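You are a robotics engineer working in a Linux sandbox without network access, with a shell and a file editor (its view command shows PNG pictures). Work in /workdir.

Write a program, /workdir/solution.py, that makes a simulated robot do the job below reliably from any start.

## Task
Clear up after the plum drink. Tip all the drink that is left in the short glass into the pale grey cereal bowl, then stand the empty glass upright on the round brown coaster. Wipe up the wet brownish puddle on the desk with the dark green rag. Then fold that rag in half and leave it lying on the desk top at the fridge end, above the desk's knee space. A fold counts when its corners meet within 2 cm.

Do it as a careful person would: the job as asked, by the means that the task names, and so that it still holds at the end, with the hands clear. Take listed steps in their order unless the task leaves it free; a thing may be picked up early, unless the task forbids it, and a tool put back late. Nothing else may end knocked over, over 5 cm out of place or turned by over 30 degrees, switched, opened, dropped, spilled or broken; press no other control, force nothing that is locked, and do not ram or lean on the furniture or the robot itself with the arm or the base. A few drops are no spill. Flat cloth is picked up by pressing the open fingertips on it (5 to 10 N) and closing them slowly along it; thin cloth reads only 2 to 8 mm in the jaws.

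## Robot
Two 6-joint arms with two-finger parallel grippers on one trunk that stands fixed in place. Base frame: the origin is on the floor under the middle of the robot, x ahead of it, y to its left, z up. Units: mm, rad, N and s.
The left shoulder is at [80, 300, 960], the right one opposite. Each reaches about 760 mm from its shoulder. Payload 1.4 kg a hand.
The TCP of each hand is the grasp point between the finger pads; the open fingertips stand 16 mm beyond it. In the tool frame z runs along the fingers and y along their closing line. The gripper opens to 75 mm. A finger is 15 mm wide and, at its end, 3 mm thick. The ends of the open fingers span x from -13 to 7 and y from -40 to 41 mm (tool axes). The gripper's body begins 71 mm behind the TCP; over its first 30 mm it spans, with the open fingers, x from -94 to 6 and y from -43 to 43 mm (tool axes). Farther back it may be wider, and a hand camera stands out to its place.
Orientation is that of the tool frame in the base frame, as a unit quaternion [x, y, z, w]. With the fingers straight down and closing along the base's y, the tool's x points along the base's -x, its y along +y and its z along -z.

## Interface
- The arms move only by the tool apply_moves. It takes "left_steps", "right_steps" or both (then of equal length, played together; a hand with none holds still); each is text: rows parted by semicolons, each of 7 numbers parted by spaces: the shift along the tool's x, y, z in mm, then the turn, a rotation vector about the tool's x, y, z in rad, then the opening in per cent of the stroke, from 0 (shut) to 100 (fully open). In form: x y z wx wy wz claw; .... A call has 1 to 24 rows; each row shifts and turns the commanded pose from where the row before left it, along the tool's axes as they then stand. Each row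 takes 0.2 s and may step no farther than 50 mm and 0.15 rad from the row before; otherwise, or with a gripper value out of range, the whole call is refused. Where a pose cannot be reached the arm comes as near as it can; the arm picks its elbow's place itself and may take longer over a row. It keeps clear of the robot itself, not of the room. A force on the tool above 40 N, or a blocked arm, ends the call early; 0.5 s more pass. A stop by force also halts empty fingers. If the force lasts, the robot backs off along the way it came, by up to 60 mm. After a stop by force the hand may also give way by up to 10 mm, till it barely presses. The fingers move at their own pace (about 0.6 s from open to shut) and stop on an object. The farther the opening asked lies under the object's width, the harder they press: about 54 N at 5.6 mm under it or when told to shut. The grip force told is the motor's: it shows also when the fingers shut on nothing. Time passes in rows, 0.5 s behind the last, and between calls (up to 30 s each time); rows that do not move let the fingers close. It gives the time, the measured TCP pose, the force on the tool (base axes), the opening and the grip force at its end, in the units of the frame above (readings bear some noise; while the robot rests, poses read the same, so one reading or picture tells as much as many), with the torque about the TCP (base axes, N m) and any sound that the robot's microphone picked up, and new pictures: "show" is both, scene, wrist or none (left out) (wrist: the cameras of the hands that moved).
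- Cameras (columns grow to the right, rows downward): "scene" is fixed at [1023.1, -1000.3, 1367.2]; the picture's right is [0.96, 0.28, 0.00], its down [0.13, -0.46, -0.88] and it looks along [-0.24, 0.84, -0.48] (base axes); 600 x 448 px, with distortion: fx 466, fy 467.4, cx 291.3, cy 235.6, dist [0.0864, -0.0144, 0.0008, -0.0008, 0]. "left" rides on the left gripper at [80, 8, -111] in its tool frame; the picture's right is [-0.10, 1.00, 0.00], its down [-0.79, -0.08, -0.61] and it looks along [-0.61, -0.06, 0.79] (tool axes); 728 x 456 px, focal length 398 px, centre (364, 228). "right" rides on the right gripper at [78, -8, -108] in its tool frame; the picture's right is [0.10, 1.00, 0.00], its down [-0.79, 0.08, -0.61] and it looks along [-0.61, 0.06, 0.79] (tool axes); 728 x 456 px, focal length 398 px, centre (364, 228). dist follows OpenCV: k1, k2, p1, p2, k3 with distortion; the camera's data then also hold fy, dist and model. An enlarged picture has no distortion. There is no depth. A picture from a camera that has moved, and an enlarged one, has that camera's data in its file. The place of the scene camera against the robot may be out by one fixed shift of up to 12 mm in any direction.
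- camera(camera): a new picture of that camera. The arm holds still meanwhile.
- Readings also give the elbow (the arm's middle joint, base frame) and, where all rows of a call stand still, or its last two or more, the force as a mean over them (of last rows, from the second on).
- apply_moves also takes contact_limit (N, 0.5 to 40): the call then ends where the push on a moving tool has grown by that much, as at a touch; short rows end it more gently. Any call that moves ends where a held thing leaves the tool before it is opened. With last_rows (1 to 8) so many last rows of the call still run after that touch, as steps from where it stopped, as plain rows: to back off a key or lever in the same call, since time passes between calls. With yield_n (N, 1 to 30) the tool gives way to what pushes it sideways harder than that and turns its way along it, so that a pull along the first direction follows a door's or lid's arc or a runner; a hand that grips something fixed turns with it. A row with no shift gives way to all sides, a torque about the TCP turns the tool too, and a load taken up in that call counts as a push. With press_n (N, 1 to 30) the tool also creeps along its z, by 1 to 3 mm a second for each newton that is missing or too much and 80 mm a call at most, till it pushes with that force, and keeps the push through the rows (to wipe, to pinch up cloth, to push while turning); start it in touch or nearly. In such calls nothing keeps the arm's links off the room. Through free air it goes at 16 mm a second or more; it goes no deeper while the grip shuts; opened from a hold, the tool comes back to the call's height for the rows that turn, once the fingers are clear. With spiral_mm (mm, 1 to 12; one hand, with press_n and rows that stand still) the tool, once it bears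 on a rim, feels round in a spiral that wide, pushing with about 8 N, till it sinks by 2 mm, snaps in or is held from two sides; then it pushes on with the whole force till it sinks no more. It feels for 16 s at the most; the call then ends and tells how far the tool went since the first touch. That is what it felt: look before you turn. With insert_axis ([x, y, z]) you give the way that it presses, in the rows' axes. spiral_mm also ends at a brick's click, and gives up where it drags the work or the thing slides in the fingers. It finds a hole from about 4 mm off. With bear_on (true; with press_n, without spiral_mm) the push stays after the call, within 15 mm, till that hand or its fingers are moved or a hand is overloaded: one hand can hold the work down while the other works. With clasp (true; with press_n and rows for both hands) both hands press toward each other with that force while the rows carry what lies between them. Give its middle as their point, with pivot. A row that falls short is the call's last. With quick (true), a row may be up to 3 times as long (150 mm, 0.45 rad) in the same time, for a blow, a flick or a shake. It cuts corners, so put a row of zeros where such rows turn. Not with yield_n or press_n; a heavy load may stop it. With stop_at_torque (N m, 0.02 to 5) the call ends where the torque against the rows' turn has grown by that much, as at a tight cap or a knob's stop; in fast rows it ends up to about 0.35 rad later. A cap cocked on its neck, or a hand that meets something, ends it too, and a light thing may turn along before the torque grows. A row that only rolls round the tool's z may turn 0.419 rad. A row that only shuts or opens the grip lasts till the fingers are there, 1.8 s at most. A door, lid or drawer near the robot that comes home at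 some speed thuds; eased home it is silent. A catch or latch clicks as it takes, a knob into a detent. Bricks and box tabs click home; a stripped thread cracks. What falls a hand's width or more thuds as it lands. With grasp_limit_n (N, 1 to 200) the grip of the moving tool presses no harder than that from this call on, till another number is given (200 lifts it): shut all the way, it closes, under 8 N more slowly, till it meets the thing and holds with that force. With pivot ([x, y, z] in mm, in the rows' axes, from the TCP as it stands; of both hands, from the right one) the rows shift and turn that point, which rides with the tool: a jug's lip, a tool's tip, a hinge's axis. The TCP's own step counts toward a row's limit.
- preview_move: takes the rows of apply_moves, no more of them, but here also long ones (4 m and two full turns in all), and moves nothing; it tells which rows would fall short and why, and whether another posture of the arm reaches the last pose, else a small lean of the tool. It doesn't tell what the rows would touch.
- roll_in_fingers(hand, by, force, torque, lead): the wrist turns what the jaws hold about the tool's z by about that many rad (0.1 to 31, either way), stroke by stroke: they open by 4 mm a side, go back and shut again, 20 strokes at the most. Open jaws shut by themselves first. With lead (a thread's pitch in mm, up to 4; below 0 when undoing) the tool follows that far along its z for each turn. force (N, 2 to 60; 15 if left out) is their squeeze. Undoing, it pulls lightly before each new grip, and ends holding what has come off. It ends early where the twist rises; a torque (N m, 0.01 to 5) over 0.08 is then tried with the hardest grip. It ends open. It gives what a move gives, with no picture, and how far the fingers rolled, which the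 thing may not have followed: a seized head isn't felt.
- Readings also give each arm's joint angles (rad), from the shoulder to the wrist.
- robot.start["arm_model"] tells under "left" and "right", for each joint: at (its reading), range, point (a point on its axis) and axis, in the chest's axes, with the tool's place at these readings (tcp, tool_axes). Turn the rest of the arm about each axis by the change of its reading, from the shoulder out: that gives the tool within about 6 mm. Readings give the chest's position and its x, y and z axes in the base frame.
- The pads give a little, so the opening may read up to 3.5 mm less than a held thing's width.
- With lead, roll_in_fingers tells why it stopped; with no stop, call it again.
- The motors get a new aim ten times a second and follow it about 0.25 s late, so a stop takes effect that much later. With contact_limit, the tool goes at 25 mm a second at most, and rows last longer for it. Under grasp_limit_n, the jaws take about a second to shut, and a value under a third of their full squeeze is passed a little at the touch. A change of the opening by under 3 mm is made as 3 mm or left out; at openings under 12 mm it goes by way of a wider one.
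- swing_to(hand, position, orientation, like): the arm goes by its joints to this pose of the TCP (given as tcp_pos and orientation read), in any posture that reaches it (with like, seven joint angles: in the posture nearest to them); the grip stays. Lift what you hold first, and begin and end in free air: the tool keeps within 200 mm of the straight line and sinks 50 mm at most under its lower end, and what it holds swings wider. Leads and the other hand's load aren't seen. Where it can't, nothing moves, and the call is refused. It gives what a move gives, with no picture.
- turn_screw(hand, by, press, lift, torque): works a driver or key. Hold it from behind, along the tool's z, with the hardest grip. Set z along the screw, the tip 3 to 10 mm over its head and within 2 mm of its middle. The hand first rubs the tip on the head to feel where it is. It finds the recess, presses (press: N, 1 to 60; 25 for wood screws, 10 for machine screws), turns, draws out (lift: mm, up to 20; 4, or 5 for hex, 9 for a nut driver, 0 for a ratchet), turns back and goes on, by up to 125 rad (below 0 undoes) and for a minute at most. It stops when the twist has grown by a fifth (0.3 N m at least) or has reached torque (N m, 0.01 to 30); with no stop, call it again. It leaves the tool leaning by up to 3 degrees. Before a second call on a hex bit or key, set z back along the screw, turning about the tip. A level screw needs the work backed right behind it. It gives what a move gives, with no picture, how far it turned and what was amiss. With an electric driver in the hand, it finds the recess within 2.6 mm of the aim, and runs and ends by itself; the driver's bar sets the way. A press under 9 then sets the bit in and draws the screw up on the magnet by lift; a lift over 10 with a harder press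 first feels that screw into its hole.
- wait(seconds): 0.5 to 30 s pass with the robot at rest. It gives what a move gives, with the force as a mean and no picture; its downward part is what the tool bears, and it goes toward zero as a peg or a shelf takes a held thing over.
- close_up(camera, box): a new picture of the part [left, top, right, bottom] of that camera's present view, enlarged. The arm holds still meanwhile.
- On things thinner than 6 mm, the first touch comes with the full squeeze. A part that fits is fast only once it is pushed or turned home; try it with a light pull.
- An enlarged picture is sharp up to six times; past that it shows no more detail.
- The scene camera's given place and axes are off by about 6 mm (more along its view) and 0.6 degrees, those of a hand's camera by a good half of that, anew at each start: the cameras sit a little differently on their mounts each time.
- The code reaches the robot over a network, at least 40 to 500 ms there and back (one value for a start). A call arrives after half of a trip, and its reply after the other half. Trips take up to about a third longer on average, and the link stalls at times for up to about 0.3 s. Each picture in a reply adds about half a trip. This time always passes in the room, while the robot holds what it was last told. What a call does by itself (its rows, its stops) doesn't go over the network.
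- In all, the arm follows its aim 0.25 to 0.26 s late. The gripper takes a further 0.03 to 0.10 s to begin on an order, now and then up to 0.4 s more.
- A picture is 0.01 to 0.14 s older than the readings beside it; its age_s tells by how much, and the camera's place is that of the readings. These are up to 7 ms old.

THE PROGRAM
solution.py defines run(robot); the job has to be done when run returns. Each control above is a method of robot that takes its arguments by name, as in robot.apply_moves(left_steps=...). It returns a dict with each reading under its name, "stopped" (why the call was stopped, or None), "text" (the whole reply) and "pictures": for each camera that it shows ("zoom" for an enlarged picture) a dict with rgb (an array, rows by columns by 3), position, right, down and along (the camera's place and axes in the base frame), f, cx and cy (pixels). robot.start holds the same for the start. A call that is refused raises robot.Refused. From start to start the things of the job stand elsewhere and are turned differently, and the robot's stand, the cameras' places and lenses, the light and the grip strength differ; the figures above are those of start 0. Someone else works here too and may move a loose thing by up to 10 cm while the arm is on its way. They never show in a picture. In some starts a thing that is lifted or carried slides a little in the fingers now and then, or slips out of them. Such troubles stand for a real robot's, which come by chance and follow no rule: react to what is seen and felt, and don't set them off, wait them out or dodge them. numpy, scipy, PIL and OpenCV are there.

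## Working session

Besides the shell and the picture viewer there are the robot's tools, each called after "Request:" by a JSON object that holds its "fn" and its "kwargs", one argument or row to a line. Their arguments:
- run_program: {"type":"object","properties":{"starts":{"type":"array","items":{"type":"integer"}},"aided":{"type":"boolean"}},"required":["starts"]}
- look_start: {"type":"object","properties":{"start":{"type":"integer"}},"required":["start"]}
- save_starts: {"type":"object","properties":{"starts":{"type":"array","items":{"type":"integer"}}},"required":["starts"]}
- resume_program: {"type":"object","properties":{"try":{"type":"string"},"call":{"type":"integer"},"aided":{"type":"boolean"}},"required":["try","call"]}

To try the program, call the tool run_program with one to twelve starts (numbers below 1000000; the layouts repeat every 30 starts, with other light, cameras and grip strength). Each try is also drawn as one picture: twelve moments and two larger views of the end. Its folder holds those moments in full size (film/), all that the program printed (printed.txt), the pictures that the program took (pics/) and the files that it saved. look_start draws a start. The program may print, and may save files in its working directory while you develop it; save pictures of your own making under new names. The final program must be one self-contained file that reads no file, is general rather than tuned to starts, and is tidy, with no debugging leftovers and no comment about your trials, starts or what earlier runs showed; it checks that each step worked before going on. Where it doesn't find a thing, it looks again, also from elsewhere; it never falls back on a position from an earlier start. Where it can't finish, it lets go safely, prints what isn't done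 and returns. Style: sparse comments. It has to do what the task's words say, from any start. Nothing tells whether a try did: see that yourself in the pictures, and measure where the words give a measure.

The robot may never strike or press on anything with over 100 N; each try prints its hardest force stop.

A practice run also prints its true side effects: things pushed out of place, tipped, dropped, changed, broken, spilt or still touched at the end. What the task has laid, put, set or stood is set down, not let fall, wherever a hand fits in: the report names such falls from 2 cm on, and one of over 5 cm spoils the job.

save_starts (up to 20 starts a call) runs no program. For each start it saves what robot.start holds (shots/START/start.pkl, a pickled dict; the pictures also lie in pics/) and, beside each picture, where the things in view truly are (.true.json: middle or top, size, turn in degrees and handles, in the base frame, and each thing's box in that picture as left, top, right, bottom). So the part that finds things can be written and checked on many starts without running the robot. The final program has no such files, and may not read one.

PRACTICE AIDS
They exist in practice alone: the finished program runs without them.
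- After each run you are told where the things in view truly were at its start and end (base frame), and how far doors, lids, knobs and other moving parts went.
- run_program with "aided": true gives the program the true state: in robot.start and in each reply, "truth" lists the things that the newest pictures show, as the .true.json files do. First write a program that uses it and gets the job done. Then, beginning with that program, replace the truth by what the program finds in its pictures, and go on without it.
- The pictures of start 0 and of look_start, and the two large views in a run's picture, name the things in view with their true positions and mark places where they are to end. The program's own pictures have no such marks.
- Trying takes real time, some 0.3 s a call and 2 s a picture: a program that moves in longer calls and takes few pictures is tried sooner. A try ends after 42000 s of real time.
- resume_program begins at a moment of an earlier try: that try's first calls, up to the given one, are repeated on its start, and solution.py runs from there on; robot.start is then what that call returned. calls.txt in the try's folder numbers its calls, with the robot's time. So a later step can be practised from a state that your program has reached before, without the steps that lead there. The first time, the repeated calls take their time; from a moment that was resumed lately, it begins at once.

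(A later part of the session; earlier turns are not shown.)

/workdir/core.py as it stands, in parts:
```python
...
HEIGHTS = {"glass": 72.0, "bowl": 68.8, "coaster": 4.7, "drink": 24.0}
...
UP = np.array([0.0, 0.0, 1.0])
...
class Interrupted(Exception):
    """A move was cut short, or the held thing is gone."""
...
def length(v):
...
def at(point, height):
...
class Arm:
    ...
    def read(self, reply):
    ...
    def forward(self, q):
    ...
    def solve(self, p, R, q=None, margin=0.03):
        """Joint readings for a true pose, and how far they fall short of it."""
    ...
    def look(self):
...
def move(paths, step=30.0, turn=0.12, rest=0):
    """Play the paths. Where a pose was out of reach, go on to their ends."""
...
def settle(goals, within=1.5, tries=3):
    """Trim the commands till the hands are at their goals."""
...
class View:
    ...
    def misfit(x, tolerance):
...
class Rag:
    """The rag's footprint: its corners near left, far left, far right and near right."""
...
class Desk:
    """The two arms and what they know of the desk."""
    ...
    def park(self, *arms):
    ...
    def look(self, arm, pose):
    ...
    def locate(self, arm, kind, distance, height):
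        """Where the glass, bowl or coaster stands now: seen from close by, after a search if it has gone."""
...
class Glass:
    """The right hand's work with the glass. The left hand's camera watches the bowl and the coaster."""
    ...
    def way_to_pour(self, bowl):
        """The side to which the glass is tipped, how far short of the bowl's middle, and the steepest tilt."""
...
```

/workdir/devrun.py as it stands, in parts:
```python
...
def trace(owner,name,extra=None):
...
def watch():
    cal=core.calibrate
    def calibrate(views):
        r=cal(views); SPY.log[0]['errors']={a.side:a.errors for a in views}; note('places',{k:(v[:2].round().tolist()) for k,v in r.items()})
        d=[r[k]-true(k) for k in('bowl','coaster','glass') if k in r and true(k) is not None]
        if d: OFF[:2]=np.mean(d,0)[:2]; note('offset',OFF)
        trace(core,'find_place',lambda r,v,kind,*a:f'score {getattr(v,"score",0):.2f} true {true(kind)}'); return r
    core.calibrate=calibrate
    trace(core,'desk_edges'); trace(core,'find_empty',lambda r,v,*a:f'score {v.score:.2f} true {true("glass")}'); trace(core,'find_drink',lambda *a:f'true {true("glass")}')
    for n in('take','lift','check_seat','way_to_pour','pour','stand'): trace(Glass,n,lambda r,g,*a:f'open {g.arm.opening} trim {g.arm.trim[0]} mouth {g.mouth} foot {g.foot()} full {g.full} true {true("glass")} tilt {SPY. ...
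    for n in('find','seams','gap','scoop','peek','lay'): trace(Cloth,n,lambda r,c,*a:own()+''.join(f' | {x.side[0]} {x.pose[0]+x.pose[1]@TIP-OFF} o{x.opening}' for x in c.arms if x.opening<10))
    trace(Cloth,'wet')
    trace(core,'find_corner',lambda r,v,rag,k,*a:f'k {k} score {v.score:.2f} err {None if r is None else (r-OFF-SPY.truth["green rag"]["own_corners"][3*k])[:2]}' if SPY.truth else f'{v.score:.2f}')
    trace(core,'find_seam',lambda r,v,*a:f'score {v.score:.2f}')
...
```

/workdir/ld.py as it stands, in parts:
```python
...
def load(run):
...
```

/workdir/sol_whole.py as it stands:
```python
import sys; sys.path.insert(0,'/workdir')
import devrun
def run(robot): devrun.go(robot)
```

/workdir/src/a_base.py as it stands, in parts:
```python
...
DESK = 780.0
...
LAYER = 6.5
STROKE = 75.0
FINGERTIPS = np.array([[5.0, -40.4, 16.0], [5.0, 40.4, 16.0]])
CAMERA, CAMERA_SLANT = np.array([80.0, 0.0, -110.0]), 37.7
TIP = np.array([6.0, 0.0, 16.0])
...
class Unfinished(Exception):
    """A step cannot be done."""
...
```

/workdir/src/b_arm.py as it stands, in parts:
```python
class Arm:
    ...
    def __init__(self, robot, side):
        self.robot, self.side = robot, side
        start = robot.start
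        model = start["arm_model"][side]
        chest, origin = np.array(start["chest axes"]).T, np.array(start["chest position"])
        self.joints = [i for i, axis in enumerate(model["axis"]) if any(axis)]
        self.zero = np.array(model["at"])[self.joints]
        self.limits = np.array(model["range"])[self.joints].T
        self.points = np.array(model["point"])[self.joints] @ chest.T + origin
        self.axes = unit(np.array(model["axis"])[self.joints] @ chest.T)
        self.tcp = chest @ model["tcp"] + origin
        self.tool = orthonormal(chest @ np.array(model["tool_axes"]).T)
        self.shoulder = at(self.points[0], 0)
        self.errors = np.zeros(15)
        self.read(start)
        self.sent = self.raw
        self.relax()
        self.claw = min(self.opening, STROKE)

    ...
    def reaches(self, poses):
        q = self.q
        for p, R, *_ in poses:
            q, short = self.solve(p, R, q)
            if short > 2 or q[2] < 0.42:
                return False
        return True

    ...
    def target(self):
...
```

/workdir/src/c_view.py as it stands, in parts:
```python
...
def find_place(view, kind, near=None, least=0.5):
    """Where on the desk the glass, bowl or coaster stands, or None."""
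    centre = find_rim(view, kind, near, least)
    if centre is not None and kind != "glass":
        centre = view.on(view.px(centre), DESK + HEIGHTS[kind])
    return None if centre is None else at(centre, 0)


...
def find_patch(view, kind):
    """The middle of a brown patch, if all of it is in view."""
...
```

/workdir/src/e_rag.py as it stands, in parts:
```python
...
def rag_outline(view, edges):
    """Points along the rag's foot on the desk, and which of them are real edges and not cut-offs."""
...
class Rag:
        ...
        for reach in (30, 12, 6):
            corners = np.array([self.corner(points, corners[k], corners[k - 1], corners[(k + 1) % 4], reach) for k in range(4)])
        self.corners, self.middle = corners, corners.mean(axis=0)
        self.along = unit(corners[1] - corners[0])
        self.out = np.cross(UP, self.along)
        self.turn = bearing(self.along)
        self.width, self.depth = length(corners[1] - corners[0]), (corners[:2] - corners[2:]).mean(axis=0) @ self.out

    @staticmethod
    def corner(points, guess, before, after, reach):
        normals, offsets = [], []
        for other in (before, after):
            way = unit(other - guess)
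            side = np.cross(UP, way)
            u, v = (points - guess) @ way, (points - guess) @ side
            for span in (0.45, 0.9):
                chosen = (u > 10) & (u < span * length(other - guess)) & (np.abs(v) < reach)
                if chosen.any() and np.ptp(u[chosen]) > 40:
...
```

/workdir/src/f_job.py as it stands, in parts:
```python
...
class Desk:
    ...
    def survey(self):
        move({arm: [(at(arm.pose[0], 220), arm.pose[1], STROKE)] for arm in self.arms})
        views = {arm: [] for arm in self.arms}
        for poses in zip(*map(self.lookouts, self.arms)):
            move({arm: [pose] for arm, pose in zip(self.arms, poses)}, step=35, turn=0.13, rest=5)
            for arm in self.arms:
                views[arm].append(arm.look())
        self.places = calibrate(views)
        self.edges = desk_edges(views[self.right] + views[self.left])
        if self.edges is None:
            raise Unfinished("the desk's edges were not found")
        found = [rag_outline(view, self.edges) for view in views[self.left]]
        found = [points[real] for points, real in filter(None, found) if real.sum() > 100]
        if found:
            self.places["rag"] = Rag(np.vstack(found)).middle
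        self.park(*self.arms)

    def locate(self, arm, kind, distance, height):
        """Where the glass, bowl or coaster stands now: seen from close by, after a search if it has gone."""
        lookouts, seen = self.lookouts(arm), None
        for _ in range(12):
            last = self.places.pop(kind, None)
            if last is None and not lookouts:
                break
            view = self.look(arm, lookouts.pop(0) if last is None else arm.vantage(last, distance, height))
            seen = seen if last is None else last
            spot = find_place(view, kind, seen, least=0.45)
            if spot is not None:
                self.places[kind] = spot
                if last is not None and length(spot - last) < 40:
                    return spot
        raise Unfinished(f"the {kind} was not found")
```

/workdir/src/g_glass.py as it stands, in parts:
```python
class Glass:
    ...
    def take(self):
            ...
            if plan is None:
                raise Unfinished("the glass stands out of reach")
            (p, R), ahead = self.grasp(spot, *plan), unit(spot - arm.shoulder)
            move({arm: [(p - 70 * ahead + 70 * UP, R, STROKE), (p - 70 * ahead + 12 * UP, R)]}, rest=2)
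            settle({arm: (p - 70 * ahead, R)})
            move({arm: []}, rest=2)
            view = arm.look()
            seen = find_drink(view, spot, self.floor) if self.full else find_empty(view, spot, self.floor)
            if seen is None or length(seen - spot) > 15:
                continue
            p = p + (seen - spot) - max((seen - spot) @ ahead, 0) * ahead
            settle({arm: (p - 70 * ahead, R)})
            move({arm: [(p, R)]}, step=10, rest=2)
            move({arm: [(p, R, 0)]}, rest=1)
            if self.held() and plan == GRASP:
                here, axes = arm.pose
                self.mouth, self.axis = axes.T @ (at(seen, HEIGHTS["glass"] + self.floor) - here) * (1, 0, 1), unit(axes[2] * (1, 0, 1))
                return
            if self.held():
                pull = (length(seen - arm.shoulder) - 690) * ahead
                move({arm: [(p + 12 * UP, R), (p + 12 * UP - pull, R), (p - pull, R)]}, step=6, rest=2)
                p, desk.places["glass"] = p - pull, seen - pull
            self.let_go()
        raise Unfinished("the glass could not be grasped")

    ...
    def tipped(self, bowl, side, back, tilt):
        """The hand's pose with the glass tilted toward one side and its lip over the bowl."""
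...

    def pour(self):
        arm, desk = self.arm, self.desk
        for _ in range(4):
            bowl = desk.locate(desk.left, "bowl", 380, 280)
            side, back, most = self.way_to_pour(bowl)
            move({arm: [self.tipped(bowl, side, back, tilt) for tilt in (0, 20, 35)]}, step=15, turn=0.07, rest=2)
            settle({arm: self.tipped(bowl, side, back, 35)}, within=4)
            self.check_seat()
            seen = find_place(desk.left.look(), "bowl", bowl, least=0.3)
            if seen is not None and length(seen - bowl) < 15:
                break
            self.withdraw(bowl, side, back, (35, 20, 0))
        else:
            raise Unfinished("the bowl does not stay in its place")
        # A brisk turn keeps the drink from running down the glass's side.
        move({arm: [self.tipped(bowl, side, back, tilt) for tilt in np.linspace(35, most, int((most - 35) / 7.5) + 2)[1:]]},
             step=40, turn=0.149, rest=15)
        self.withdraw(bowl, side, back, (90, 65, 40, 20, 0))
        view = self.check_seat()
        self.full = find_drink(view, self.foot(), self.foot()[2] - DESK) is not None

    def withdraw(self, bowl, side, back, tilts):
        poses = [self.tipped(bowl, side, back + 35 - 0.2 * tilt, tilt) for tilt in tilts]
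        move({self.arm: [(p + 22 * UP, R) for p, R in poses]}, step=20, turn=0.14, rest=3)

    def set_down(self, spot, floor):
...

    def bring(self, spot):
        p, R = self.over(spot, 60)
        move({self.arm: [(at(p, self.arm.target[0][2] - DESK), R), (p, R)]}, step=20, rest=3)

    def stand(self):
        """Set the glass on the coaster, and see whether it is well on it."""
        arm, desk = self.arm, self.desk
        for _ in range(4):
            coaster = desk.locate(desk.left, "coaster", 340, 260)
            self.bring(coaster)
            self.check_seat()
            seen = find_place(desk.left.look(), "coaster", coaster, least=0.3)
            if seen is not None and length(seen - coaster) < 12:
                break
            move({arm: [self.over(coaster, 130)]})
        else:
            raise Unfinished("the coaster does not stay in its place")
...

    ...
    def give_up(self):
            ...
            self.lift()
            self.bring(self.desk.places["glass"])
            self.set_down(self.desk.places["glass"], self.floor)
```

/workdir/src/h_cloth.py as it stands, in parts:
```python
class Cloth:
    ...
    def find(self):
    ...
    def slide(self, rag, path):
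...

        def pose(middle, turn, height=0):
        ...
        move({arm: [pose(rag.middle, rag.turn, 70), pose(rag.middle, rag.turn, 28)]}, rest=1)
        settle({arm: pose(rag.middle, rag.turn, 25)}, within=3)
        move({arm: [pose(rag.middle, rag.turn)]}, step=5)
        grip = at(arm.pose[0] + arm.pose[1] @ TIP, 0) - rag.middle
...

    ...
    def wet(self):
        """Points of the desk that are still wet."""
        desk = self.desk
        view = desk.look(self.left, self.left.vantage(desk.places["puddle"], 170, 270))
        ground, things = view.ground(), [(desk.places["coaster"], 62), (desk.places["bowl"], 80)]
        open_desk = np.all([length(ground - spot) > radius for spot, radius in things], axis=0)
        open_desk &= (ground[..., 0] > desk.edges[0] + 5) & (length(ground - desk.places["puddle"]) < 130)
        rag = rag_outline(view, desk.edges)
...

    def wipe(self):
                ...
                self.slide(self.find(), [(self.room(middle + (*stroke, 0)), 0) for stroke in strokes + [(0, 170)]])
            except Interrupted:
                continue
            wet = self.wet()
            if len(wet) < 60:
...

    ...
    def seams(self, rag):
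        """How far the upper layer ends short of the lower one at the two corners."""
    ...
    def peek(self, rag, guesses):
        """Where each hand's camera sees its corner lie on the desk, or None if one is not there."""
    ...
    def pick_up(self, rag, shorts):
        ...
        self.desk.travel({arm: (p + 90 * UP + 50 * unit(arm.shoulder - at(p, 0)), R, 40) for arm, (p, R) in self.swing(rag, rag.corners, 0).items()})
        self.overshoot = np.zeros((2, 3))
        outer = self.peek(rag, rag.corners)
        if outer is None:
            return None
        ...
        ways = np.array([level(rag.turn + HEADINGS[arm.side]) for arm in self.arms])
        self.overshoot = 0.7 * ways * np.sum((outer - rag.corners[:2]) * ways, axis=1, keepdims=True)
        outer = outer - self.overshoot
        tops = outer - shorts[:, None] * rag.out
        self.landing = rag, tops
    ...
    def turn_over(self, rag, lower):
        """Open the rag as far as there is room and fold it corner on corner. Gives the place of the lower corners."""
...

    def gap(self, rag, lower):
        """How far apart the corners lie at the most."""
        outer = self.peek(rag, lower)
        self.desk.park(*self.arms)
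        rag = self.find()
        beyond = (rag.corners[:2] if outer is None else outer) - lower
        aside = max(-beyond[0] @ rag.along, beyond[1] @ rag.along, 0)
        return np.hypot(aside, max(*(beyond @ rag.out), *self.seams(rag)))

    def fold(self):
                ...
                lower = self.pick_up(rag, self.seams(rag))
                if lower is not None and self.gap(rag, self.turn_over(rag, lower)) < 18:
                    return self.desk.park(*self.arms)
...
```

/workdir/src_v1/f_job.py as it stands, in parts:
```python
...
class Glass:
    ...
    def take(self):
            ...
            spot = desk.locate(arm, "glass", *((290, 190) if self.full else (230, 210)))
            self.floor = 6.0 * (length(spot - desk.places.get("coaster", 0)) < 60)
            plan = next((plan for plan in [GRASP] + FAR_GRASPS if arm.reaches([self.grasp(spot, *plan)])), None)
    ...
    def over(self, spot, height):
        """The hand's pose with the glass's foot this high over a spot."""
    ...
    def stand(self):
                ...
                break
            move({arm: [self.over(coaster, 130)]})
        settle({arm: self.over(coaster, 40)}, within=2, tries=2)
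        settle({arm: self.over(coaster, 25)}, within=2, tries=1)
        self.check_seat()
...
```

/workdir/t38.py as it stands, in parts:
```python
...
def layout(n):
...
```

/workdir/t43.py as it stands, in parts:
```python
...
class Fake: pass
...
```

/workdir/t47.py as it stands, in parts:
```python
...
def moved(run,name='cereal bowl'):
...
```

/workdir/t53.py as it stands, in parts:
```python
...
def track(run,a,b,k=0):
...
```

```bash
cd /workdir && python3 - <<'EOF'
def edit(p,*pairs):
    s=open(p).read()
    for a,b in pairs:
        assert s.count(a)==1,(p,a,s.count(a))
        s=s.replace(a,b)
    open(p,'w').write(s)
edit('src/g_glass.py',
('''            if seen is None or length(seen - spot) > 15:
                continue
            p = p + (seen - spot) - max((seen - spot) @ ahead, 0) * ahead
''','''            if seen is None or length(seen - spot) > 28:
                continue
            # From the side the camera tells the direction well; the distance is better known from above.
            aside = seen - spot - (seen - spot) @ ahead * ahead
            p, spot = p + aside, spot + aside
'''),
('''            move({arm: [(p, R)]}, step=10, rest=2)
            move({arm: [(p, R, 0)]}, rest=1)''','''            move({arm: [(p, R)]}, step=10, rest=2)
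            move({arm: [(p, R, 0)]}, rest=1)'''),
('(at(seen, HEIGHTS["glass"] + self.floor) - here)','(at(spot, HEIGHTS["glass"] + self.floor) - here)'),
('pull = (length(seen - arm.shoulder) - 690)','pull = (length(spot - arm.shoulder) - 690)'),
('p - pull, seen - pull','p - pull, spot - pull'),
('''    def pour(self):
        arm, desk = self.arm, self.desk
        for _ in range(4):
            bowl = desk.locate(desk.left, "bowl", 380, 280)
''','''    def watch(self, kind, distance):
        """The place of the bowl or coaster, and where the left camera sees it. The known place holds unless it was moved."""
        desk, known = self.desk, self.desk.places.get(kind)
        seen = desk.locate(desk.left, kind, distance, 0.75 * distance)
        if known is not None and length(seen - known) < 20:
            desk.places[kind] = known
        return desk.places[kind], seen

    def still_there(self, kind, seen):
        again = find_place(self.desk.left.look(), kind, seen, least=0.3)
        return again is not None and length(again - seen) < 15

    def pour(self):
        arm = self.arm
        for _ in range(4):
            bowl, seen = self.watch("bowl", 380)
'''),
('''            seen = find_place(desk.left.look(), "bowl", bowl, least=0.3)
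            if seen is not None and length(seen - bowl) < 15:
''','''            if self.still_there("bowl", seen):
'''),
('''        poses = [self.tipped(bowl, side, back + 35 - 0.2 * tilt, tilt) for tilt in tilts]
        move({self.arm: [(p + 22 * UP, R) for p, R in poses]}, step=20, turn=0.14, rest=3)
''','''        poses = [self.arm.target] + [self.tipped(bowl, side, back + 35 - 0.3 * tilt, tilt) for tilt in tilts]
        move({self.arm: [(p + 45 * UP, R) for p, R in poses]}, step=14, turn=0.14, rest=3)
'''),
('''            coaster = desk.locate(desk.left, "coaster", 340, 260)
''','''            coaster, seen = self.watch("coaster", 340)
'''),
('''            seen = find_place(desk.left.look(), "coaster", coaster, least=0.3)
            if seen is not None and length(seen - coaster) < 12:
''','''            if self.still_there("coaster", seen):
'''),
)
edit('src/h_cloth.py',
('''        settle({arm: pose(rag.middle, rag.turn, 25)}, within=3)
''','''        if rag.misfit(arm.look(), self.desk.edges) > 30:
            raise Interrupted("the rag was moved")
        settle({arm: pose(rag.middle, rag.turn, 25)}, within=3)
'''),
('''        self.overshoot = np.zeros((2, 3))
        outer = self.peek(rag, rag.corners)
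''','''        outer = self.peek(rag, rag.corners)
'''),
('''        self.overshoot = 0.7 * ways * np.sum((outer - rag.corners[:2]) * ways, axis=1, keepdims=True)
        outer = outer - self.overshoot
''','''        excess = 0.7 * ways * np.sum((outer - rag.corners[:2]) * ways, axis=1, keepdims=True)
        self.overshoot = self.overshoot if self.overshoot.any() else excess
        outer = outer - excess
'''),
('''        outer = self.peek(rag, lower)
        self.desk.park(*self.arms)
        rag = self.find()
        beyond = (rag.corners[:2] if outer is None else outer) - lower
        aside = max(-beyond[0] @ rag.along, beyond[1] @ rag.along, 0)
        return np.hypot(aside, max(*(beyond @ rag.out), *self.seams(rag)))
''','''        self.desk.park(*self.arms)
        rag = self.find()
        beyond = rag.corners[:2] - lower
        return np.hypot(beyond @ rag.along + 3, np.maximum(beyond @ rag.out, self.seams(rag))).max()
'''),
("self.gap(rag, self.turn_over(rag, lower))","self.gap(self.turn_over(rag, lower))"),
("def gap(self, rag, lower)","def gap(self, lower)"),
('''            except Interrupted:
                continue
            wet''','''            except Interrupted:
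                continue
            wet'''),
)
edit('src/e_rag.py',
('''    @staticmethod
    def corner(''','''    def misfit(self, view, edges):
        """How far most of the outline that this view shows lies from the footprint."""
        points, real = rag_outline(view, edges) or (None, np.zeros(0, bool))
        if not real.any():
            return np.inf
        shape = self.corners[:, :2].astype(np.float32)
        return np.percentile([abs(cv2.pointPolygonTest(shape, tuple(point), True)) for point in points[real, :2]], 75)

    @staticmethod
    def corner('''))
edit('devrun.py',("    trace(Cloth,'wet')\n","    trace(Cloth,'wet'); trace(Rag,'misfit')\n"),
("    for n in('take','lift','check_seat','way_to_pour','pour','stand')","    for n in('take','way_to_pour','pour','set_down','stand')"))
EOF
./build.sh; cp sol_whole.py solution.py; python3 -c "import devrun"; cat t46.py | head -30
```

```text
from t38 import *
np.set_printoptions(precision=0)
rb=Fake(); rb.start=pickle.load(open('shots/1/start.pkl','rb')); d=Desk(rb); g=Glass(d)
R=aim(0,33); g.axis=R[2]; out=[]
for n in range(30):
    G,B,C=layout(n); o=[]
    for slide in (0,17):
        g.mouth=R.T@np.array([8,0,30.-slide])
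        try: o.append(g.way_to_pour(at(B,0)))
        except Unfinished: o.append(None)
    plan=next((p for p in [GRASP]+FAR_GRASPS if g.arm.reaches([g.grasp(at(G,0),*p)])),None)
    out.append((int(length((B-d.right.shoulder)[:2])),n,o,'' if plan==GRASP else plan,g.arm.reaches([g.over(C,130),g.over(C,0)])))
for k,o in enumerate(sorted(out)): print(*o,end='\n' if k%2 else ' | ')
```

```bash
cd /workdir && cat > t63.py <<'EOF'
from t38 import *
rb=Fake(); rb.start=pickle.load(open('shots/1/start.pkl','rb')); d=Desk(rb); g=Glass(d)
R=aim(0,33); g.axis=R[2]; g.mouth=R.T@np.array([8,0,30.]); o=''
for n in range(30):
    G,B,C=layout(n); B=at(B,0); side,back,most=g.way_to_pour(B); q=g.arm.q; s=[]
    poses=[g.tipped(B,side,back,t) for t in(0,35,70,most)]+[(p+45*UP,R) for p,R in [g.tipped(B,side,back,most)]+[g.tipped(B,side,back+35-.3*t,t) for t in(90,65,40,20,0)]]
    for p,R_ in poses:
        q,short=g.arm.solve(p+(10,0,22),R_,q); s.append(round(short))
    if max(s)>1: o+=f'{n} {side,back,most} {s}\n'
print(o)
EOF
python3 t63.py | tail -22
```

```text
0 (80, 10, 114) [0, 15, 619, 635, 684, 663, 648, 625, 602, 586]
1 (85, 0, 114) [0, 14, 630, 646, 698, 675, 660, 635, 609, 590]
2 (80, 0, 114) [0, 14, 619, 635, 684, 663, 648, 625, 602, 586]
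3 (90, 20, 114) [0, 13, 0, 0, 0, 0, 0, 2, 0, 594]
6 (85, 20, 114) [0, 12, 629, 645, 697, 674, 659, 634, 608, 589]
8 (90, 30, 114) [0, 12, 0, 0, 0, 0, 0, 0, 0, 0]
12 (80, 0, 114) [0, 4, 0, 0, 0, 0, 0, 0, 0, 0]
13 (85, 0, 114) [0, 37, 0, 0, 0, 0, 0, 0, 0, 0]
14 (85, 10, 114) [0, 7, 626, 643, 695, 673, 657, 632, 606, 587]
16 (90, 10, 114) [0, 13, 0, 0, 0, 0, 0, 0, 0, 0]
18 (80, 0, 114) [0, 0, 614, 628, 677, 657, 641, 618, 596, 580]
20 (85, 0, 114) [0, 13, 629, 645, 697, 675, 659, 634, 608, 589]
22 (90, 10, 114) [0, 7, 639, 654, 709, 686, 669, 642, 614, 590]
23 (90, 10, 114) [0, 9, 0, 0, 0, 0, 0, 0, 0, 0]
24 (85, 0, 114) [0, 13, 630, 646, 698, 675, 659, 634, 609, 589]
26 (85, 10, 114) [0, 10, 627, 644, 696, 673, 658, 633, 607, 588]
27 (85, 0, 114) [0, 13, 628, 644, 696, 674, 658, 633, 607, 588]
```

```bash
cd /workdir && python3 - <<'EOF'
from t38 import *
rb=Fake(); rb.start=pickle.load(open('shots/1/start.pkl','rb')); d=Desk(rb); a=d.right
print(a.limits.round(2))
for e in np.arange(0,.8,.05):
    q=a.q.copy(); q[2]=e; P=a.forward(q)[2]; print('%.2f %.1f'%(e,length(P[3]-P[1])),end=' | ')
EOF
grep -h "REACH" runs/024*/notes.txt runs/020*/notes.txt | cut -c1-150; grep -h -A1 way_to_pour runs/024_start{27,2,23,12}/notes.txt | cut -c1-100
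```

```text
[[-2.58 -1.54  0.03 -1.54  0.03 -2.06]
 [ 3.02  2.06  3.05  1.54  3.11  2.06]]
0.00 512.4 | 0.05 513.8 | 0.10 514.9 | 0.15 515.6 | 0.20 516.1 | 0.25 516.2 | 0.30 515.9 | 0.35 515.4 | 0.40 514.5 | 0.45 513.3 | 0.50 511.8 | 0.55 510.0 | 0.60 507.8 | 0.65 505.4 | 0.70 502.6 | 0.75 499.5 |   REACH 50 right  row 2 (row 2: the arm is stretched; short by 5.0 mm and 0.035 rad)
  REACH 50 left h row 7 (row 7: the arm would meet the other arm; short by 10.0 mm and 0.017 rad)
  REACH 51 left h row 1 (row 1: the arm would meet the other arm; short by 13.0 mm and 0.017 rad)
  REACH 99 left h row 11 (row 11: the arm can't take that pose from this posture; short by 11.0 mm and 0.07 rad)
  REACH 100 left h row 1 (row 1: the arm can't take that pose from this posture; short by 17.0 mm and 0.087 rad)
[90 t172] way_to_pour  -> (85,0,114) open 68.4 trim [2.4 0.5 4.5] mouth [-22.8   0.5  -2.5] foot [ 6
[96 t183] check_seat  -> rightview open 68.4 trim [ 7.5 -0.3 38.1] mouth [-19.2   1.5  -6.2] foot [ 
--
[52 t95] way_to_pour  -> (85,0,114) open 67.7 trim [ 5.5  0.9 26.4] mouth [-31.7  -0.5 -12.1] foot [
[57 t103] check_seat  -> rightview open 67.4 trim [ 7.6  1.4 25.2] mouth [-26.8   0.5  -5.4] foot [7
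--
[42 t69] way_to_pour  -> (90,20,114) open 68.6 trim [ 8.7 -2.5 35.2] mouth [-21.3   0.   -1.6] foot 
[46 t77] check_seat  -> rightview open 68.6 trim [ 7.2  2.  19.5] mouth [-21.    0.   -1.5] foot [ 7
--
[41 t65] way_to_pour  -> (75,0,114) open 68.3 trim [ 9.   1.5 31.7] mouth [-27.9  -1.  -10.7] foot [
[47 t77] check_seat  -> rightview open 68.3 trim [ 9.4 -0.4 38. ] mouth [-27.6   0.5 -11.1] foot [ 7
```

```bash
cd /workdir && python3 - <<'EOF'
def edit(p,*pairs):
    s=open(p).read()
    for a,b in pairs:
        assert s.count(a)==1,(p,a,s.count(a))
        s=s.replace(a,b)
    open(p,'w').write(s)
edit('src/b_arm.py',('''        self.points = np.array(model["point"])''','''        self.limits[0, 2] = STRAIGHT_ELBOW
        self.points = np.array(model["point"])'''),("q[2] < 0.42","q[2] < STRAIGHT_ELBOW + 0.18"))
edit('src/a_base.py',("STROKE = 75.0\n","STROKE = 75.0\nSTRAIGHT_ELBOW = 0.24\n"))
edit('src/c_view.py',('''    """Where on the desk the glass, bowl or coaster stands, or None."""
''','''    """Where on the desk the glass, bowl, coaster or puddle is, or None."""
    if kind == "puddle":
        return find_patch(view, kind)
'''))
edit('src/f_job.py',('''            self.places["rag"] = Rag(np.vstack(found)).middle
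        self.park(*self.arms)
''','''            self.places["rag"] = Rag(np.vstack(found)).middle
        self.park(*self.arms)
        for arm, kind in ((self.right, "bowl"), (self.right, "coaster"), (self.left, "puddle")):
            if kind not in self.places:
                self.locate(arm, kind, 260, 240)
                self.park(arm)
'''),('"""Where the glass, bowl or coaster stands now:','"""Where a thing is now:'))
edit('src/g_glass.py',('desk, known = self.desk, self.desk.places.get(kind)','desk, known = self.desk, self.desk.places[kind]'),
('if known is not None and length(seen - known) < 20','if length(seen - known) < 20'),
('desk.places.get("coaster", 0)','desk.places["coaster"]'),
('''            coaster, seen = self.watch("coaster", 340)
            self.bring(coaster)
''','''            self.bring(desk.places["coaster"], 130)
            coaster, seen = self.watch("coaster", 340)
            self.bring(coaster, 60)
'''),
('''                break
            move({arm: [self.over(coaster, 130)]})
''','''                break
'''),
('''    def bring(self, spot):
        p, R = self.over(spot, 60)
        move({self.arm: [(at(p, self.arm.target[0][2] - DESK), R), (p, R)]}, step=20, rest=3)
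''','''    def bring(self, spot, height):
        p, R = self.over(spot, height)
        move({self.arm: [(at(p, max(p[2], self.arm.target[0][2]) - DESK), R), (p, R)]}, step=20, rest=3)
'''),
('self.bring(self.desk.places["glass"])','self.bring(self.desk.places["glass"], 60)'))
edit('src/h_cloth.py',('''        desk = self.desk
        if "puddle" not in desk.places:
            raise Unfinished("the puddle was not found")
        middle = desk.places["puddle"]
''','''        middle = self.desk.places["puddle"]
'''))
EOF
./build.sh; python3 t63.py | tail -22 | grep "[0-9][0-9][0-9]\]" ; python3 - <<'EOF'
import sys; sys.path.insert(0,'/workdir')
from t53 import *
track('runs/024_start19',98,102,1)
EOF
grep -n "^\[9[0-9]\|^\[10[0-9]" runs/024_start19/notes.txt | cut -c1-120
```

```text
99 4 cmd [19. 14.  3.] turn [-1. -3. -0.] did [22. 11. 10.] tip [629. 210. 824.] pitch 58 [-4. -1. -1.] 39.6 [0.09, 1.13, 0.0, 0.69, 0.91, 1.16, -0.83]
100 2 cmd [0. 3. 2.] turn [ 0. -0.  0.] did [-0.  3. -0.] tip [628. 213. 824.] pitch 58 [-3. -1. -0.] 39.6 [0.08, 1.13, 0.0, 0.69, 0.91, 1.16, -0.83]
101 6 cmd [  0.   0. -25.] turn [0. 0. 0.] did [  1.   1. -17.] tip [630. 213. 807.] pitch 58 [1. 0. 2.] 39.6 [0.08, 1.13, 0.0, 0.74, 0.84, 1.16, -0.83]
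102 4 cmd [ -1.   0. -23.] turn [ 0.  0. -0.] did [  0.  -0. -18.] tip [630. 213. 789.] pitch 57 [ 1. -0.  4.] 39.6 [0.08, 1.14, 0.0, 0.8, 0.78, 1.15, -0.83]
28:[90 t195] find  -> Rag[[468, 219], [639, 221], [654, 48], [476, 43]] turn 1 w 170 d 174 own [[468, 217, 783], [469, 2
29:[92 t199] find_corner leftview -> [457.1 215.1 780. ] k 0 score 0.93 err [-1.7 -0.4]
30:[92 t199] find_corner leftview -> [641.3 211.6 780. ] k 1 score 0.82 err [6.5 2. ]
31:[92 t199] find_seam leftview -> 15.5 score 0.99
32:[92 t199] find_seam leftview -> 1.5 score 0.92
33:[92 t199] seams  -> [15.5  1.5] own [[468, 217, 783], [469, 201, 790], [644, 208, 790], [644, 211, 783]] gaps 17 8 op
34:[97 t210] find_corner rightview -> [469.1 223.1 780. ] k 0 score 0.88 err [10.3  7.6]
35:[98 t210] find_corner leftview -> [640.3 211.6 780. ] k 1 score 0.76 err [5.5 2. ]
36:[98 t210] peek  -> [[469.1 223.1 780. ] [640.3 211.6 780. ]] own [[468, 217, 783], [469, 201, 790], [644, 208, 790], 
37:[105 t224] scoop  -> True own [[478, 225, 783], [491, 194, 790], [639, 202, 792], [653, 213, 784]] gaps 34 20 open 0.
38:[109 t229] find_corner rightview -> [470.1 233.1 780. ] k 0 score 0.92 err [ 9.3 13.6]
```

Request:
{"fn": "run_program", "kwargs": {
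  "starts": [18,22,28,30,31,34,35,39,54,56,59,68],
  "aided": true
}}

```text
start 18: the program ran to its end; ended at 238 s after 136 calls; force stops 0; side effects: none; picture: runs/026_start18/film.png
truly, at the start (base frame, mm): short glass middle [652.0, -320.0, 816.0], turned -37.0 degrees; cereal bowl middle [728.0, -65.0, 814.0], turned -95.0 degrees; coaster middle [518.0, -231.0, 783.0], turned -174.0 degrees; green rag middle [553.0, 209.0, 787.0], its own corners [[446.0, 281.0, 783.0], [449.0, 266.0, 790.0], [626.0, 300.0, 790.0], [625.0, 303.0, 783.0]], 53% lying open; desk top fridge end top [790.0, -90.0, 780.0], turned -90.0 degrees; wide desk drawer middle [652.0, -76.0, 670.0], slid to 0.0 (shut 0.0, open 340.0)
truly, at the end (base frame, mm): short glass middle [520.0, -233.0, 822.0], turned -27.0 degrees; cereal bowl middle [729.0, -65.0, 814.0], turned -96.0 degrees; coaster middle [518.0, -231.0, 783.0], turned -174.0 degrees; green rag middle [554.0, 138.0, 787.0], its own corners [[463.0, 218.0, 783.0], [472.0, 215.0, 790.0], [641.0, 215.0, 792.0], [642.0, 211.0, 784.0]], 52% lying open; desk top fridge end top [790.0, -90.0, 780.0], turned -90.0 degrees
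truly, parts that move: wide desk drawer slides from 0 (shut) to 340 (open) mm: 0 at the start, 0 to 0 on the way, 0 at the end; chair seat turns from 0 (shut) to 360 (open) degrees: 0 at the start, 0 to 0 on the way, 0 at the end

start 22: the program ran to its end; ended at 290 s after 131 calls; force stops 0; side effects: none; picture: runs/026_start22/film.png
truly, at the start (base frame, mm): short glass middle [766.0, -271.0, 816.0], turned -22.0 degrees; cereal bowl middle [752.0, -39.0, 814.0], turned -27.0 degrees; coaster middle [508.0, -191.0, 783.0], turned 60.0 degrees; green rag middle [553.0, 209.0, 787.0], its own corners [[446.0, 281.0, 783.0], [449.0, 266.0, 790.0], [626.0, 300.0, 790.0], [625.0, 303.0, 783.0]], 53% lying open; wide desk drawer middle [652.0, -76.0, 670.0], slid to 0.0 (shut 0.0, open 340.0)
truly, at the end (base frame, mm): short glass middle [508.0, -191.0, 822.0], turned -11.0 degrees; cereal bowl middle [752.0, -39.0, 814.0], turned -28.0 degrees; coaster middle [508.0, -191.0, 783.0], turned 60.0 degrees; green rag middle [552.0, 139.0, 787.0], its own corners [[456.0, 212.0, 783.0], [460.0, 205.0, 790.0], [629.0, 225.0, 791.0], [635.0, 217.0, 784.0]], 52% lying open; desk top fridge end top [790.0, -90.0, 780.0], turned -90.0 degrees
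truly, parts that move: wide desk drawer slides from 0 (shut) to 340 (open) mm: 0 at the start, 0 to 0 on the way, 0 at the end; top desk drawer slides from 0 (shut) to 340 (open) mm: 0 at the start, 0 to 0 on the way, 0 at the end; chair seat turns from 0 (shut) to 360 (open) degrees: 0 at the start, 0 to 0 on the way, 0 at the end

start 28: the program ran to its end; ended at 289 s after 135 calls; force stops 0; side effects: none; picture: runs/026_start28/film.png
truly, at the start (base frame, mm): short glass middle [671.0, -363.0, 816.0], turned 46.0 degrees; cereal bowl middle [737.0, -115.0, 814.0], turned 41.0 degrees; coaster middle [548.0, -289.0, 783.0], turned 180.0 degrees; green rag middle [553.0, 209.0, 787.0], its own corners [[446.0, 281.0, 783.0], [449.0, 266.0, 790.0], [626.0, 300.0, 790.0], [625.0, 303.0, 783.0]], 53% lying open; desk top fridge end top [790.0, -90.0, 780.0], turned -90.0 degrees; wide desk drawer middle [652.0, -76.0, 670.0], slid to 0.0 (shut 0.0, open 340.0)
truly, at the end (base frame, mm): short glass middle [548.0, -290.0, 822.0], turned 53.0 degrees; cereal bowl middle [737.0, -115.0, 814.0], turned 41.0 degrees; coaster middle [548.0, -289.0, 783.0], turned 180.0 degrees; green rag middle [556.0, 139.0, 788.0], its own corners [[471.0, 220.0, 783.0], [473.0, 218.0, 790.0], [644.0, 207.0, 795.0], [648.0, 210.0, 784.0]], 51% lying open; desk top fridge end top [790.0, -90.0, 780.0], turned -90.0 degrees
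truly, parts that move: wide desk drawer slides from 0 (shut) to 340 (open) mm: 0 at the start, 0 to 0 on the way, 0 at the end; top desk drawer slides from 0 (shut) to 340 (open) mm: 0 at the start, 0 to 0 on the way, 0 at the end; chair seat turns from 0 (shut) to 360 (open) degrees: 0 at the start, 0 to 0 on the way, 0 at the end

start 30: the program ran to its end; ended at 306 s after 162 calls; force stops 0; side effects: something was spilt; picture: runs/026_start30/film.png
truly, at the start (base frame, mm): short glass middle [819.0, -266.0, 816.0], turned -33.0 degrees; cereal bowl middle [760.0, -90.0, 814.0], turned -41.0 degrees; coaster middle [566.0, -218.0, 783.0], turned -69.0 degrees; green rag middle [553.0, 209.0, 787.0], its own corners [[446.0, 281.0, 783.0], [449.0, 266.0, 790.0], [626.0, 300.0, 790.0], [625.0, 303.0, 783.0]], 53% lying open; wide desk drawer middle [652.0, -76.0, 670.0], slid to 0.0 (shut 0.0, open 340.0)
truly, at the end (base frame, mm): short glass middle [568.0, -216.0, 822.0], turned -15.0 degrees; cereal bowl middle [760.0, -90.0, 814.0], turned -41.0 degrees; coaster middle [566.0, -218.0, 783.0], turned -69.0 degrees; green rag middle [550.0, 144.0, 787.0], its own corners [[456.0, 218.0, 783.0], [456.0, 215.0, 790.0], [627.0, 231.0, 793.0], [635.0, 220.0, 784.0]], 53% lying open
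truly, parts that move: wide desk drawer slides from 0 (shut) to 340 (open) mm: 0 at the start, 0 to 0 on the way, 0 at the end; chair seat turns from 0 (shut) to 360 (open) degrees: 0 at the start, 0 to 0 on the way, 0 at the end

start 31: the program ran to its end; ended at 241 s after 139 calls; force stops 0; side effects: none; picture: runs/026_start31/film.png
truly, at the start (base frame, mm): short glass middle [720.0, -245.0, 816.0], turned -60.0 degrees; cereal bowl middle [753.0, -79.0, 814.0], turned 91.0 degrees; coaster middle [552.0, -328.0, 783.0], turned -77.0 degrees; green rag middle [553.0, 209.0, 787.0], its own corners [[446.0, 281.0, 783.0], [449.0, 266.0, 790.0], [626.0, 300.0, 790.0], [625.0, 303.0, 783.0]], 53% lying open; desk top fridge end top [790.0, -90.0, 780.0], turned -90.0 degrees; wide desk drawer middle [652.0, -76.0, 670.0], slid to 0.0 (shut 0.0, open 340.0)
truly, at the end (base frame, mm): short glass middle [558.0, -331.0, 822.0], turned -69.0 degrees; cereal bowl middle [753.0, -79.0, 814.0], turned 90.0 degrees; coaster middle [552.0, -328.0, 783.0], turned -77.0 degrees; green rag middle [553.0, 135.0, 787.0], its own corners [[464.0, 215.0, 783.0], [462.0, 214.0, 790.0], [634.0, 209.0, 795.0], [642.0, 209.0, 784.0]], 51% lying open; desk top fridge end top [790.0, -90.0, 780.0], turned -90.0 degrees
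truly, parts that move: wide desk drawer slides from 0 (shut) to 340 (open) mm: 0 at the start, 0 to 0 on the way, 0 at the end; top desk drawer slides from 0 (shut) to 340 (open) mm: 0 at the start, 0 to 0 on the way, 0 at the end; chair seat turns from 0 (shut) to 360 (open) degrees: 0 at the start, 0 to 0 on the way, 0 at the end

start 34: the program ran to its end; ended at 244 s after 129 calls; force stops 0; side effects: none; picture: runs/026_start34/film.png
truly, at the start (base frame, mm): short glass middle [694.0, -235.0, 816.0], turned 45.0 degrees; cereal bowl middle [726.0, -72.0, 814.0], turned -81.0 degrees; coaster middle [521.0, -291.0, 783.0], turned 128.0 degrees; green rag middle [553.0, 259.0, 787.0], its own corners [[446.0, 331.0, 783.0], [449.0, 316.0, 790.0], [626.0, 350.0, 790.0], [625.0, 353.0, 783.0]], 53% lying open; desk top fridge end top [790.0, -40.0, 780.0], turned -90.0 degrees; wide desk drawer middle [652.0, -26.0, 670.0], slid to 0.0 (shut 0.0, open 340.0)
truly, at the end (base frame, mm): short glass middle [522.0, -292.0, 822.0], turned 40.0 degrees; cereal bowl middle [726.0, -72.0, 814.0], turned -82.0 degrees; coaster middle [521.0, -291.0, 783.0], turned 128.0 degrees; green rag middle [557.0, 141.0, 787.0], its own corners [[463.0, 213.0, 783.0], [464.0, 219.0, 787.0], [639.0, 227.0, 789.0], [642.0, 215.0, 784.0]], 53% lying open; desk top fridge end top [790.0, -40.0, 780.0], turned -90.0 degrees
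truly, parts that move: wide desk drawer slides from 0 (shut) to 340 (open) mm: 0 at the start, 0 to 0 on the way, 0 at the end; top desk drawer slides from 0 (shut) to 340 (open) mm: 0 at the start, 0 to 0 on the way, 0 at the end; chair seat turns from 0 (shut) to 360 (open) degrees: 0 at the start, 0 to 0 on the way, 0 at the end

start 35: the program ran to its end; ended at 246 s after 132 calls; force stops 0; side effects: none; picture: runs/026_start35/film.png
truly, at the start (base frame, mm): short glass middle [751.0, -376.0, 816.0], turned 174.0 degrees; cereal bowl middle [723.0, -160.0, 814.0], turned -1.0 degrees; coaster middle [513.0, -287.0, 783.0], turned 13.0 degrees; green rag middle [553.0, 159.0, 787.0], its own corners [[446.0, 231.0, 783.0], [449.0, 216.0, 790.0], [626.0, 250.0, 790.0], [625.0, 253.0, 783.0]], 53% lying open; desk top fridge end top [790.0, -140.0, 780.0], turned -90.0 degrees; wide desk drawer middle [652.0, -126.0, 670.0], slid to 0.0 (shut 0.0, open 340.0)
truly, at the end (base frame, mm): short glass middle [516.0, -289.0, 822.0], turned -178.0 degrees; cereal bowl middle [723.0, -160.0, 814.0], turned -1.0 degrees; coaster middle [513.0, -287.0, 783.0], turned 13.0 degrees; green rag middle [552.0, 138.0, 787.0], its own corners [[461.0, 218.0, 783.0], [466.0, 214.0, 790.0], [637.0, 216.0, 793.0], [640.0, 213.0, 784.0]], 52% lying open; desk top fridge end top [790.0, -140.0, 780.0], turned -90.0 degrees
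truly, parts that move: wide desk drawer slides from 0 (shut) to 340 (open) mm: 0 at the start, 0 to 0 on the way, 0 at the end; top desk drawer slides from 0 (shut) to 340 (open) mm: 0 at the start, 0 to 0 on the way, 0 at the end; chair seat turns from 0 (shut) to 360 (open) degrees: 0 at the start, 0 to 0 on the way, 0 at the end

start 39: the program ran to its end; ended at 276 s after 141 calls; force stops 0; side effects: none; picture: runs/026_start39/film.png
truly, at the start (base frame, mm): short glass middle [691.0, -312.0, 816.0], turned 169.0 degrees; cereal bowl middle [703.0, -137.0, 814.0], turned 54.0 degrees; coaster middle [501.0, -240.0, 783.0], turned 168.0 degrees; green rag middle [553.0, 259.0, 787.0], its own corners [[446.0, 331.0, 783.0], [449.0, 316.0, 790.0], [626.0, 350.0, 790.0], [625.0, 353.0, 783.0]], 53% lying open; desk top fridge end top [790.0, -40.0, 780.0], turned -90.0 degrees; wide desk drawer middle [652.0, -26.0, 670.0], slid to 0.0 (shut 0.0, open 340.0)
truly, at the end (base frame, mm): short glass middle [503.0, -240.0, 822.0], turned -179.0 degrees; cereal bowl middle [703.0, -137.0, 814.0], turned 53.0 degrees; coaster middle [501.0, -240.0, 783.0], turned 168.0 degrees; green rag middle [550.0, 140.0, 787.0], its own corners [[459.0, 218.0, 783.0], [461.0, 216.0, 790.0], [634.0, 217.0, 793.0], [639.0, 215.0, 783.0]], 52% lying open; desk top fridge end top [790.0, -40.0, 780.0], turned -90.0 degrees
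truly, parts that move: wide desk drawer slides from 0 (shut) to 340 (open) mm: 0 at the start, 0 to 0 on the way, 0 at the end; top desk drawer slides from 0 (shut) to 340 (open) mm: 0 at the start, 0 to 0 on the way, 0 at the end; chair seat turns from 0 (shut) to 360 (open) degrees: 0 at the start, 0 to 0 on the way, 0 at the end

start 54: the program ran to its end; ended at 323 s after 183 calls; force stops 0; side effects: none; picture: runs/026_start54/film.png
truly, at the start (base frame, mm): short glass middle [690.0, -252.0, 816.0], turned -109.0 degrees; cereal bowl middle [753.0, -81.0, 814.0], turned 116.0 degrees; coaster middle [568.0, -327.0, 783.0], turned 17.0 degrees; green rag middle [553.0, 209.0, 787.0], its own corners [[446.0, 281.0, 783.0], [449.0, 266.0, 790.0], [626.0, 300.0, 790.0], [625.0, 303.0, 783.0]], 53% lying open; desk top fridge end top [790.0, -90.0, 780.0], turned -90.0 degrees; wide desk drawer middle [652.0, -76.0, 670.0], slid to 0.0 (shut 0.0, open 340.0)
truly, at the end (base frame, mm): short glass middle [569.0, -329.0, 822.0], turned -117.0 degrees; cereal bowl middle [754.0, -86.0, 814.0], turned 124.0 degrees; coaster middle [568.0, -327.0, 783.0], turned 17.0 degrees; green rag middle [566.0, 130.0, 787.0], its own corners [[472.0, 211.0, 783.0], [475.0, 205.0, 790.0], [650.0, 210.0, 792.0], [648.0, 214.0, 784.0]], 52% lying open; desk top fridge end top [790.0, -90.0, 780.0], turned -90.0 degrees
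truly, parts that move: wide desk drawer slides from 0 (shut) to 340 (open) mm: 0 at the start, 0 to 0 on the way, 0 at the end; top desk drawer slides from 0 (shut) to 340 (open) mm: 0 at the start, 0 to 0 on the way, 0 at the end; chair seat turns from 0 (shut) to 360 (open) degrees: 0 at the start, 0 to 0 on the way, 0 at the end

start 56: the program ran to its end; ended at 140 s after 77 calls; force stops 0; side effects: glass tipped; glass was dropped, not set down; picture: runs/026_start56/film.png
truly, at the start (base frame, mm): short glass middle [768.0, -245.0, 816.0], turned 102.0 degrees; cereal bowl middle [751.0, -53.0, 814.0], turned -135.0 degrees; coaster middle [569.0, -238.0, 783.0], turned -24.0 degrees; green rag middle [553.0, 209.0, 787.0], its own corners [[446.0, 281.0, 783.0], [449.0, 266.0, 790.0], [626.0, 300.0, 790.0], [625.0, 303.0, 783.0]], 53% lying open; wide desk drawer middle [652.0, -76.0, 670.0], slid to 0.0 (shut 0.0, open 340.0)
truly, at the end (base frame, mm): short glass middle [556.0, -101.0, 815.0], turned -153.0 degrees; cereal bowl middle [766.0, -49.0, 814.0], turned -131.0 degrees; coaster middle [569.0, -238.0, 783.0], turned -24.0 degrees; green rag middle [553.0, 209.0, 787.0], its own corners [[446.0, 281.0, 783.0], [449.0, 266.0, 790.0], [626.0, 300.0, 790.0], [625.0, 303.0, 783.0]], 53% lying open; desk top fridge end top [790.0, -90.0, 780.0], turned -90.0 degrees
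truly, parts that move: wide desk drawer slides from 0 (shut) to 340 (open) mm: 0 at the start, 0 to 0 on the way, 0 at the end; chair seat turns from 0 (shut) to 360 (open) degrees: 0 at the start, 0 to 0 on the way, 0 at the end
Stopped: the glass was not found. Not done: empty the glass and stand it on the coaster; wipe up the puddle; fold the rag and leave it at the fridge end.

start 59: the program ran to its end; ended at 279 s after 164 calls; force stops 0; side effects: none; picture: runs/026_start59/film.png
truly, at the start (base frame, mm): short glass middle [666.0, -328.0, 816.0], turned -65.0 degrees; cereal bowl middle [707.0, -81.0, 814.0], turned -94.0 degrees; coaster middle [535.0, -185.0, 783.0], turned -28.0 degrees; green rag middle [553.0, 209.0, 787.0], its own corners [[446.0, 281.0, 783.0], [449.0, 266.0, 790.0], [626.0, 300.0, 790.0], [625.0, 303.0, 783.0]], 53% lying open; desk top fridge end top [790.0, -90.0, 780.0], turned -90.0 degrees; wide desk drawer middle [652.0, -76.0, 670.0], slid to 0.0 (shut 0.0, open 340.0)
truly, at the end (base frame, mm): short glass middle [532.0, -185.0, 822.0], turned -54.0 degrees; cereal bowl middle [707.0, -81.0, 814.0], turned -94.0 degrees; coaster middle [535.0, -185.0, 783.0], turned -29.0 degrees; green rag middle [551.0, 141.0, 787.0], its own corners [[462.0, 223.0, 783.0], [458.0, 217.0, 789.0], [634.0, 217.0, 795.0], [641.0, 216.0, 784.0]], 52% lying open; desk top fridge end top [790.0, -90.0, 780.0], turned -90.0 degrees
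truly, parts that move: wide desk drawer slides from 0 (shut) to 340 (open) mm: 0 at the start, 0 to 0 on the way, 0 at the end; top desk drawer slides from 0 (shut) to 340 (open) mm: 0 at the start, 0 to 0 on the way, 0 at the end; chair seat turns from 0 (shut) to 360 (open) degrees: 0 at the start, 0 to 0 on the way, 0 at the end

start 68: the program ran to its end; ended at 253 s after 142 calls; force stops 0; side effects: none; picture: runs/026_start68/film.png
truly, at the start (base frame, mm): short glass middle [806.0, -302.0, 816.0], turned 132.0 degrees; cereal bowl middle [800.0, -113.0, 814.0], turned 151.0 degrees; coaster middle [560.0, -284.0, 783.0], turned 13.0 degrees; green rag middle [553.0, 209.0, 787.0], its own corners [[446.0, 281.0, 783.0], [449.0, 266.0, 790.0], [626.0, 300.0, 790.0], [625.0, 303.0, 783.0]], 53% lying open; wide desk drawer middle [652.0, -76.0, 670.0], slid to 0.0 (shut 0.0, open 340.0)
truly, at the end (base frame, mm): short glass middle [568.0, -284.0, 822.0], turned 134.0 degrees; cereal bowl middle [801.0, -113.0, 814.0], turned 151.0 degrees; coaster middle [560.0, -284.0, 783.0], turned 13.0 degrees; green rag middle [560.0, 134.0, 787.0], its own corners [[470.0, 216.0, 783.0], [473.0, 216.0, 790.0], [646.0, 211.0, 794.0], [650.0, 205.0, 784.0]], 52% lying open
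truly, parts that move: wide desk drawer slides from 0 (shut) to 340 (open) mm: 0 at the start, 0 to 0 on the way, 0 at the end; top desk drawer slides from 0 (shut) to 340 (open) mm: 0 at the start, 0 to 0 on the way, 0 at the end; chair seat turns from 0 (shut) to 360 (open) degrees: 0 at the start, 0 to 0 on the way, -0 at the end
```

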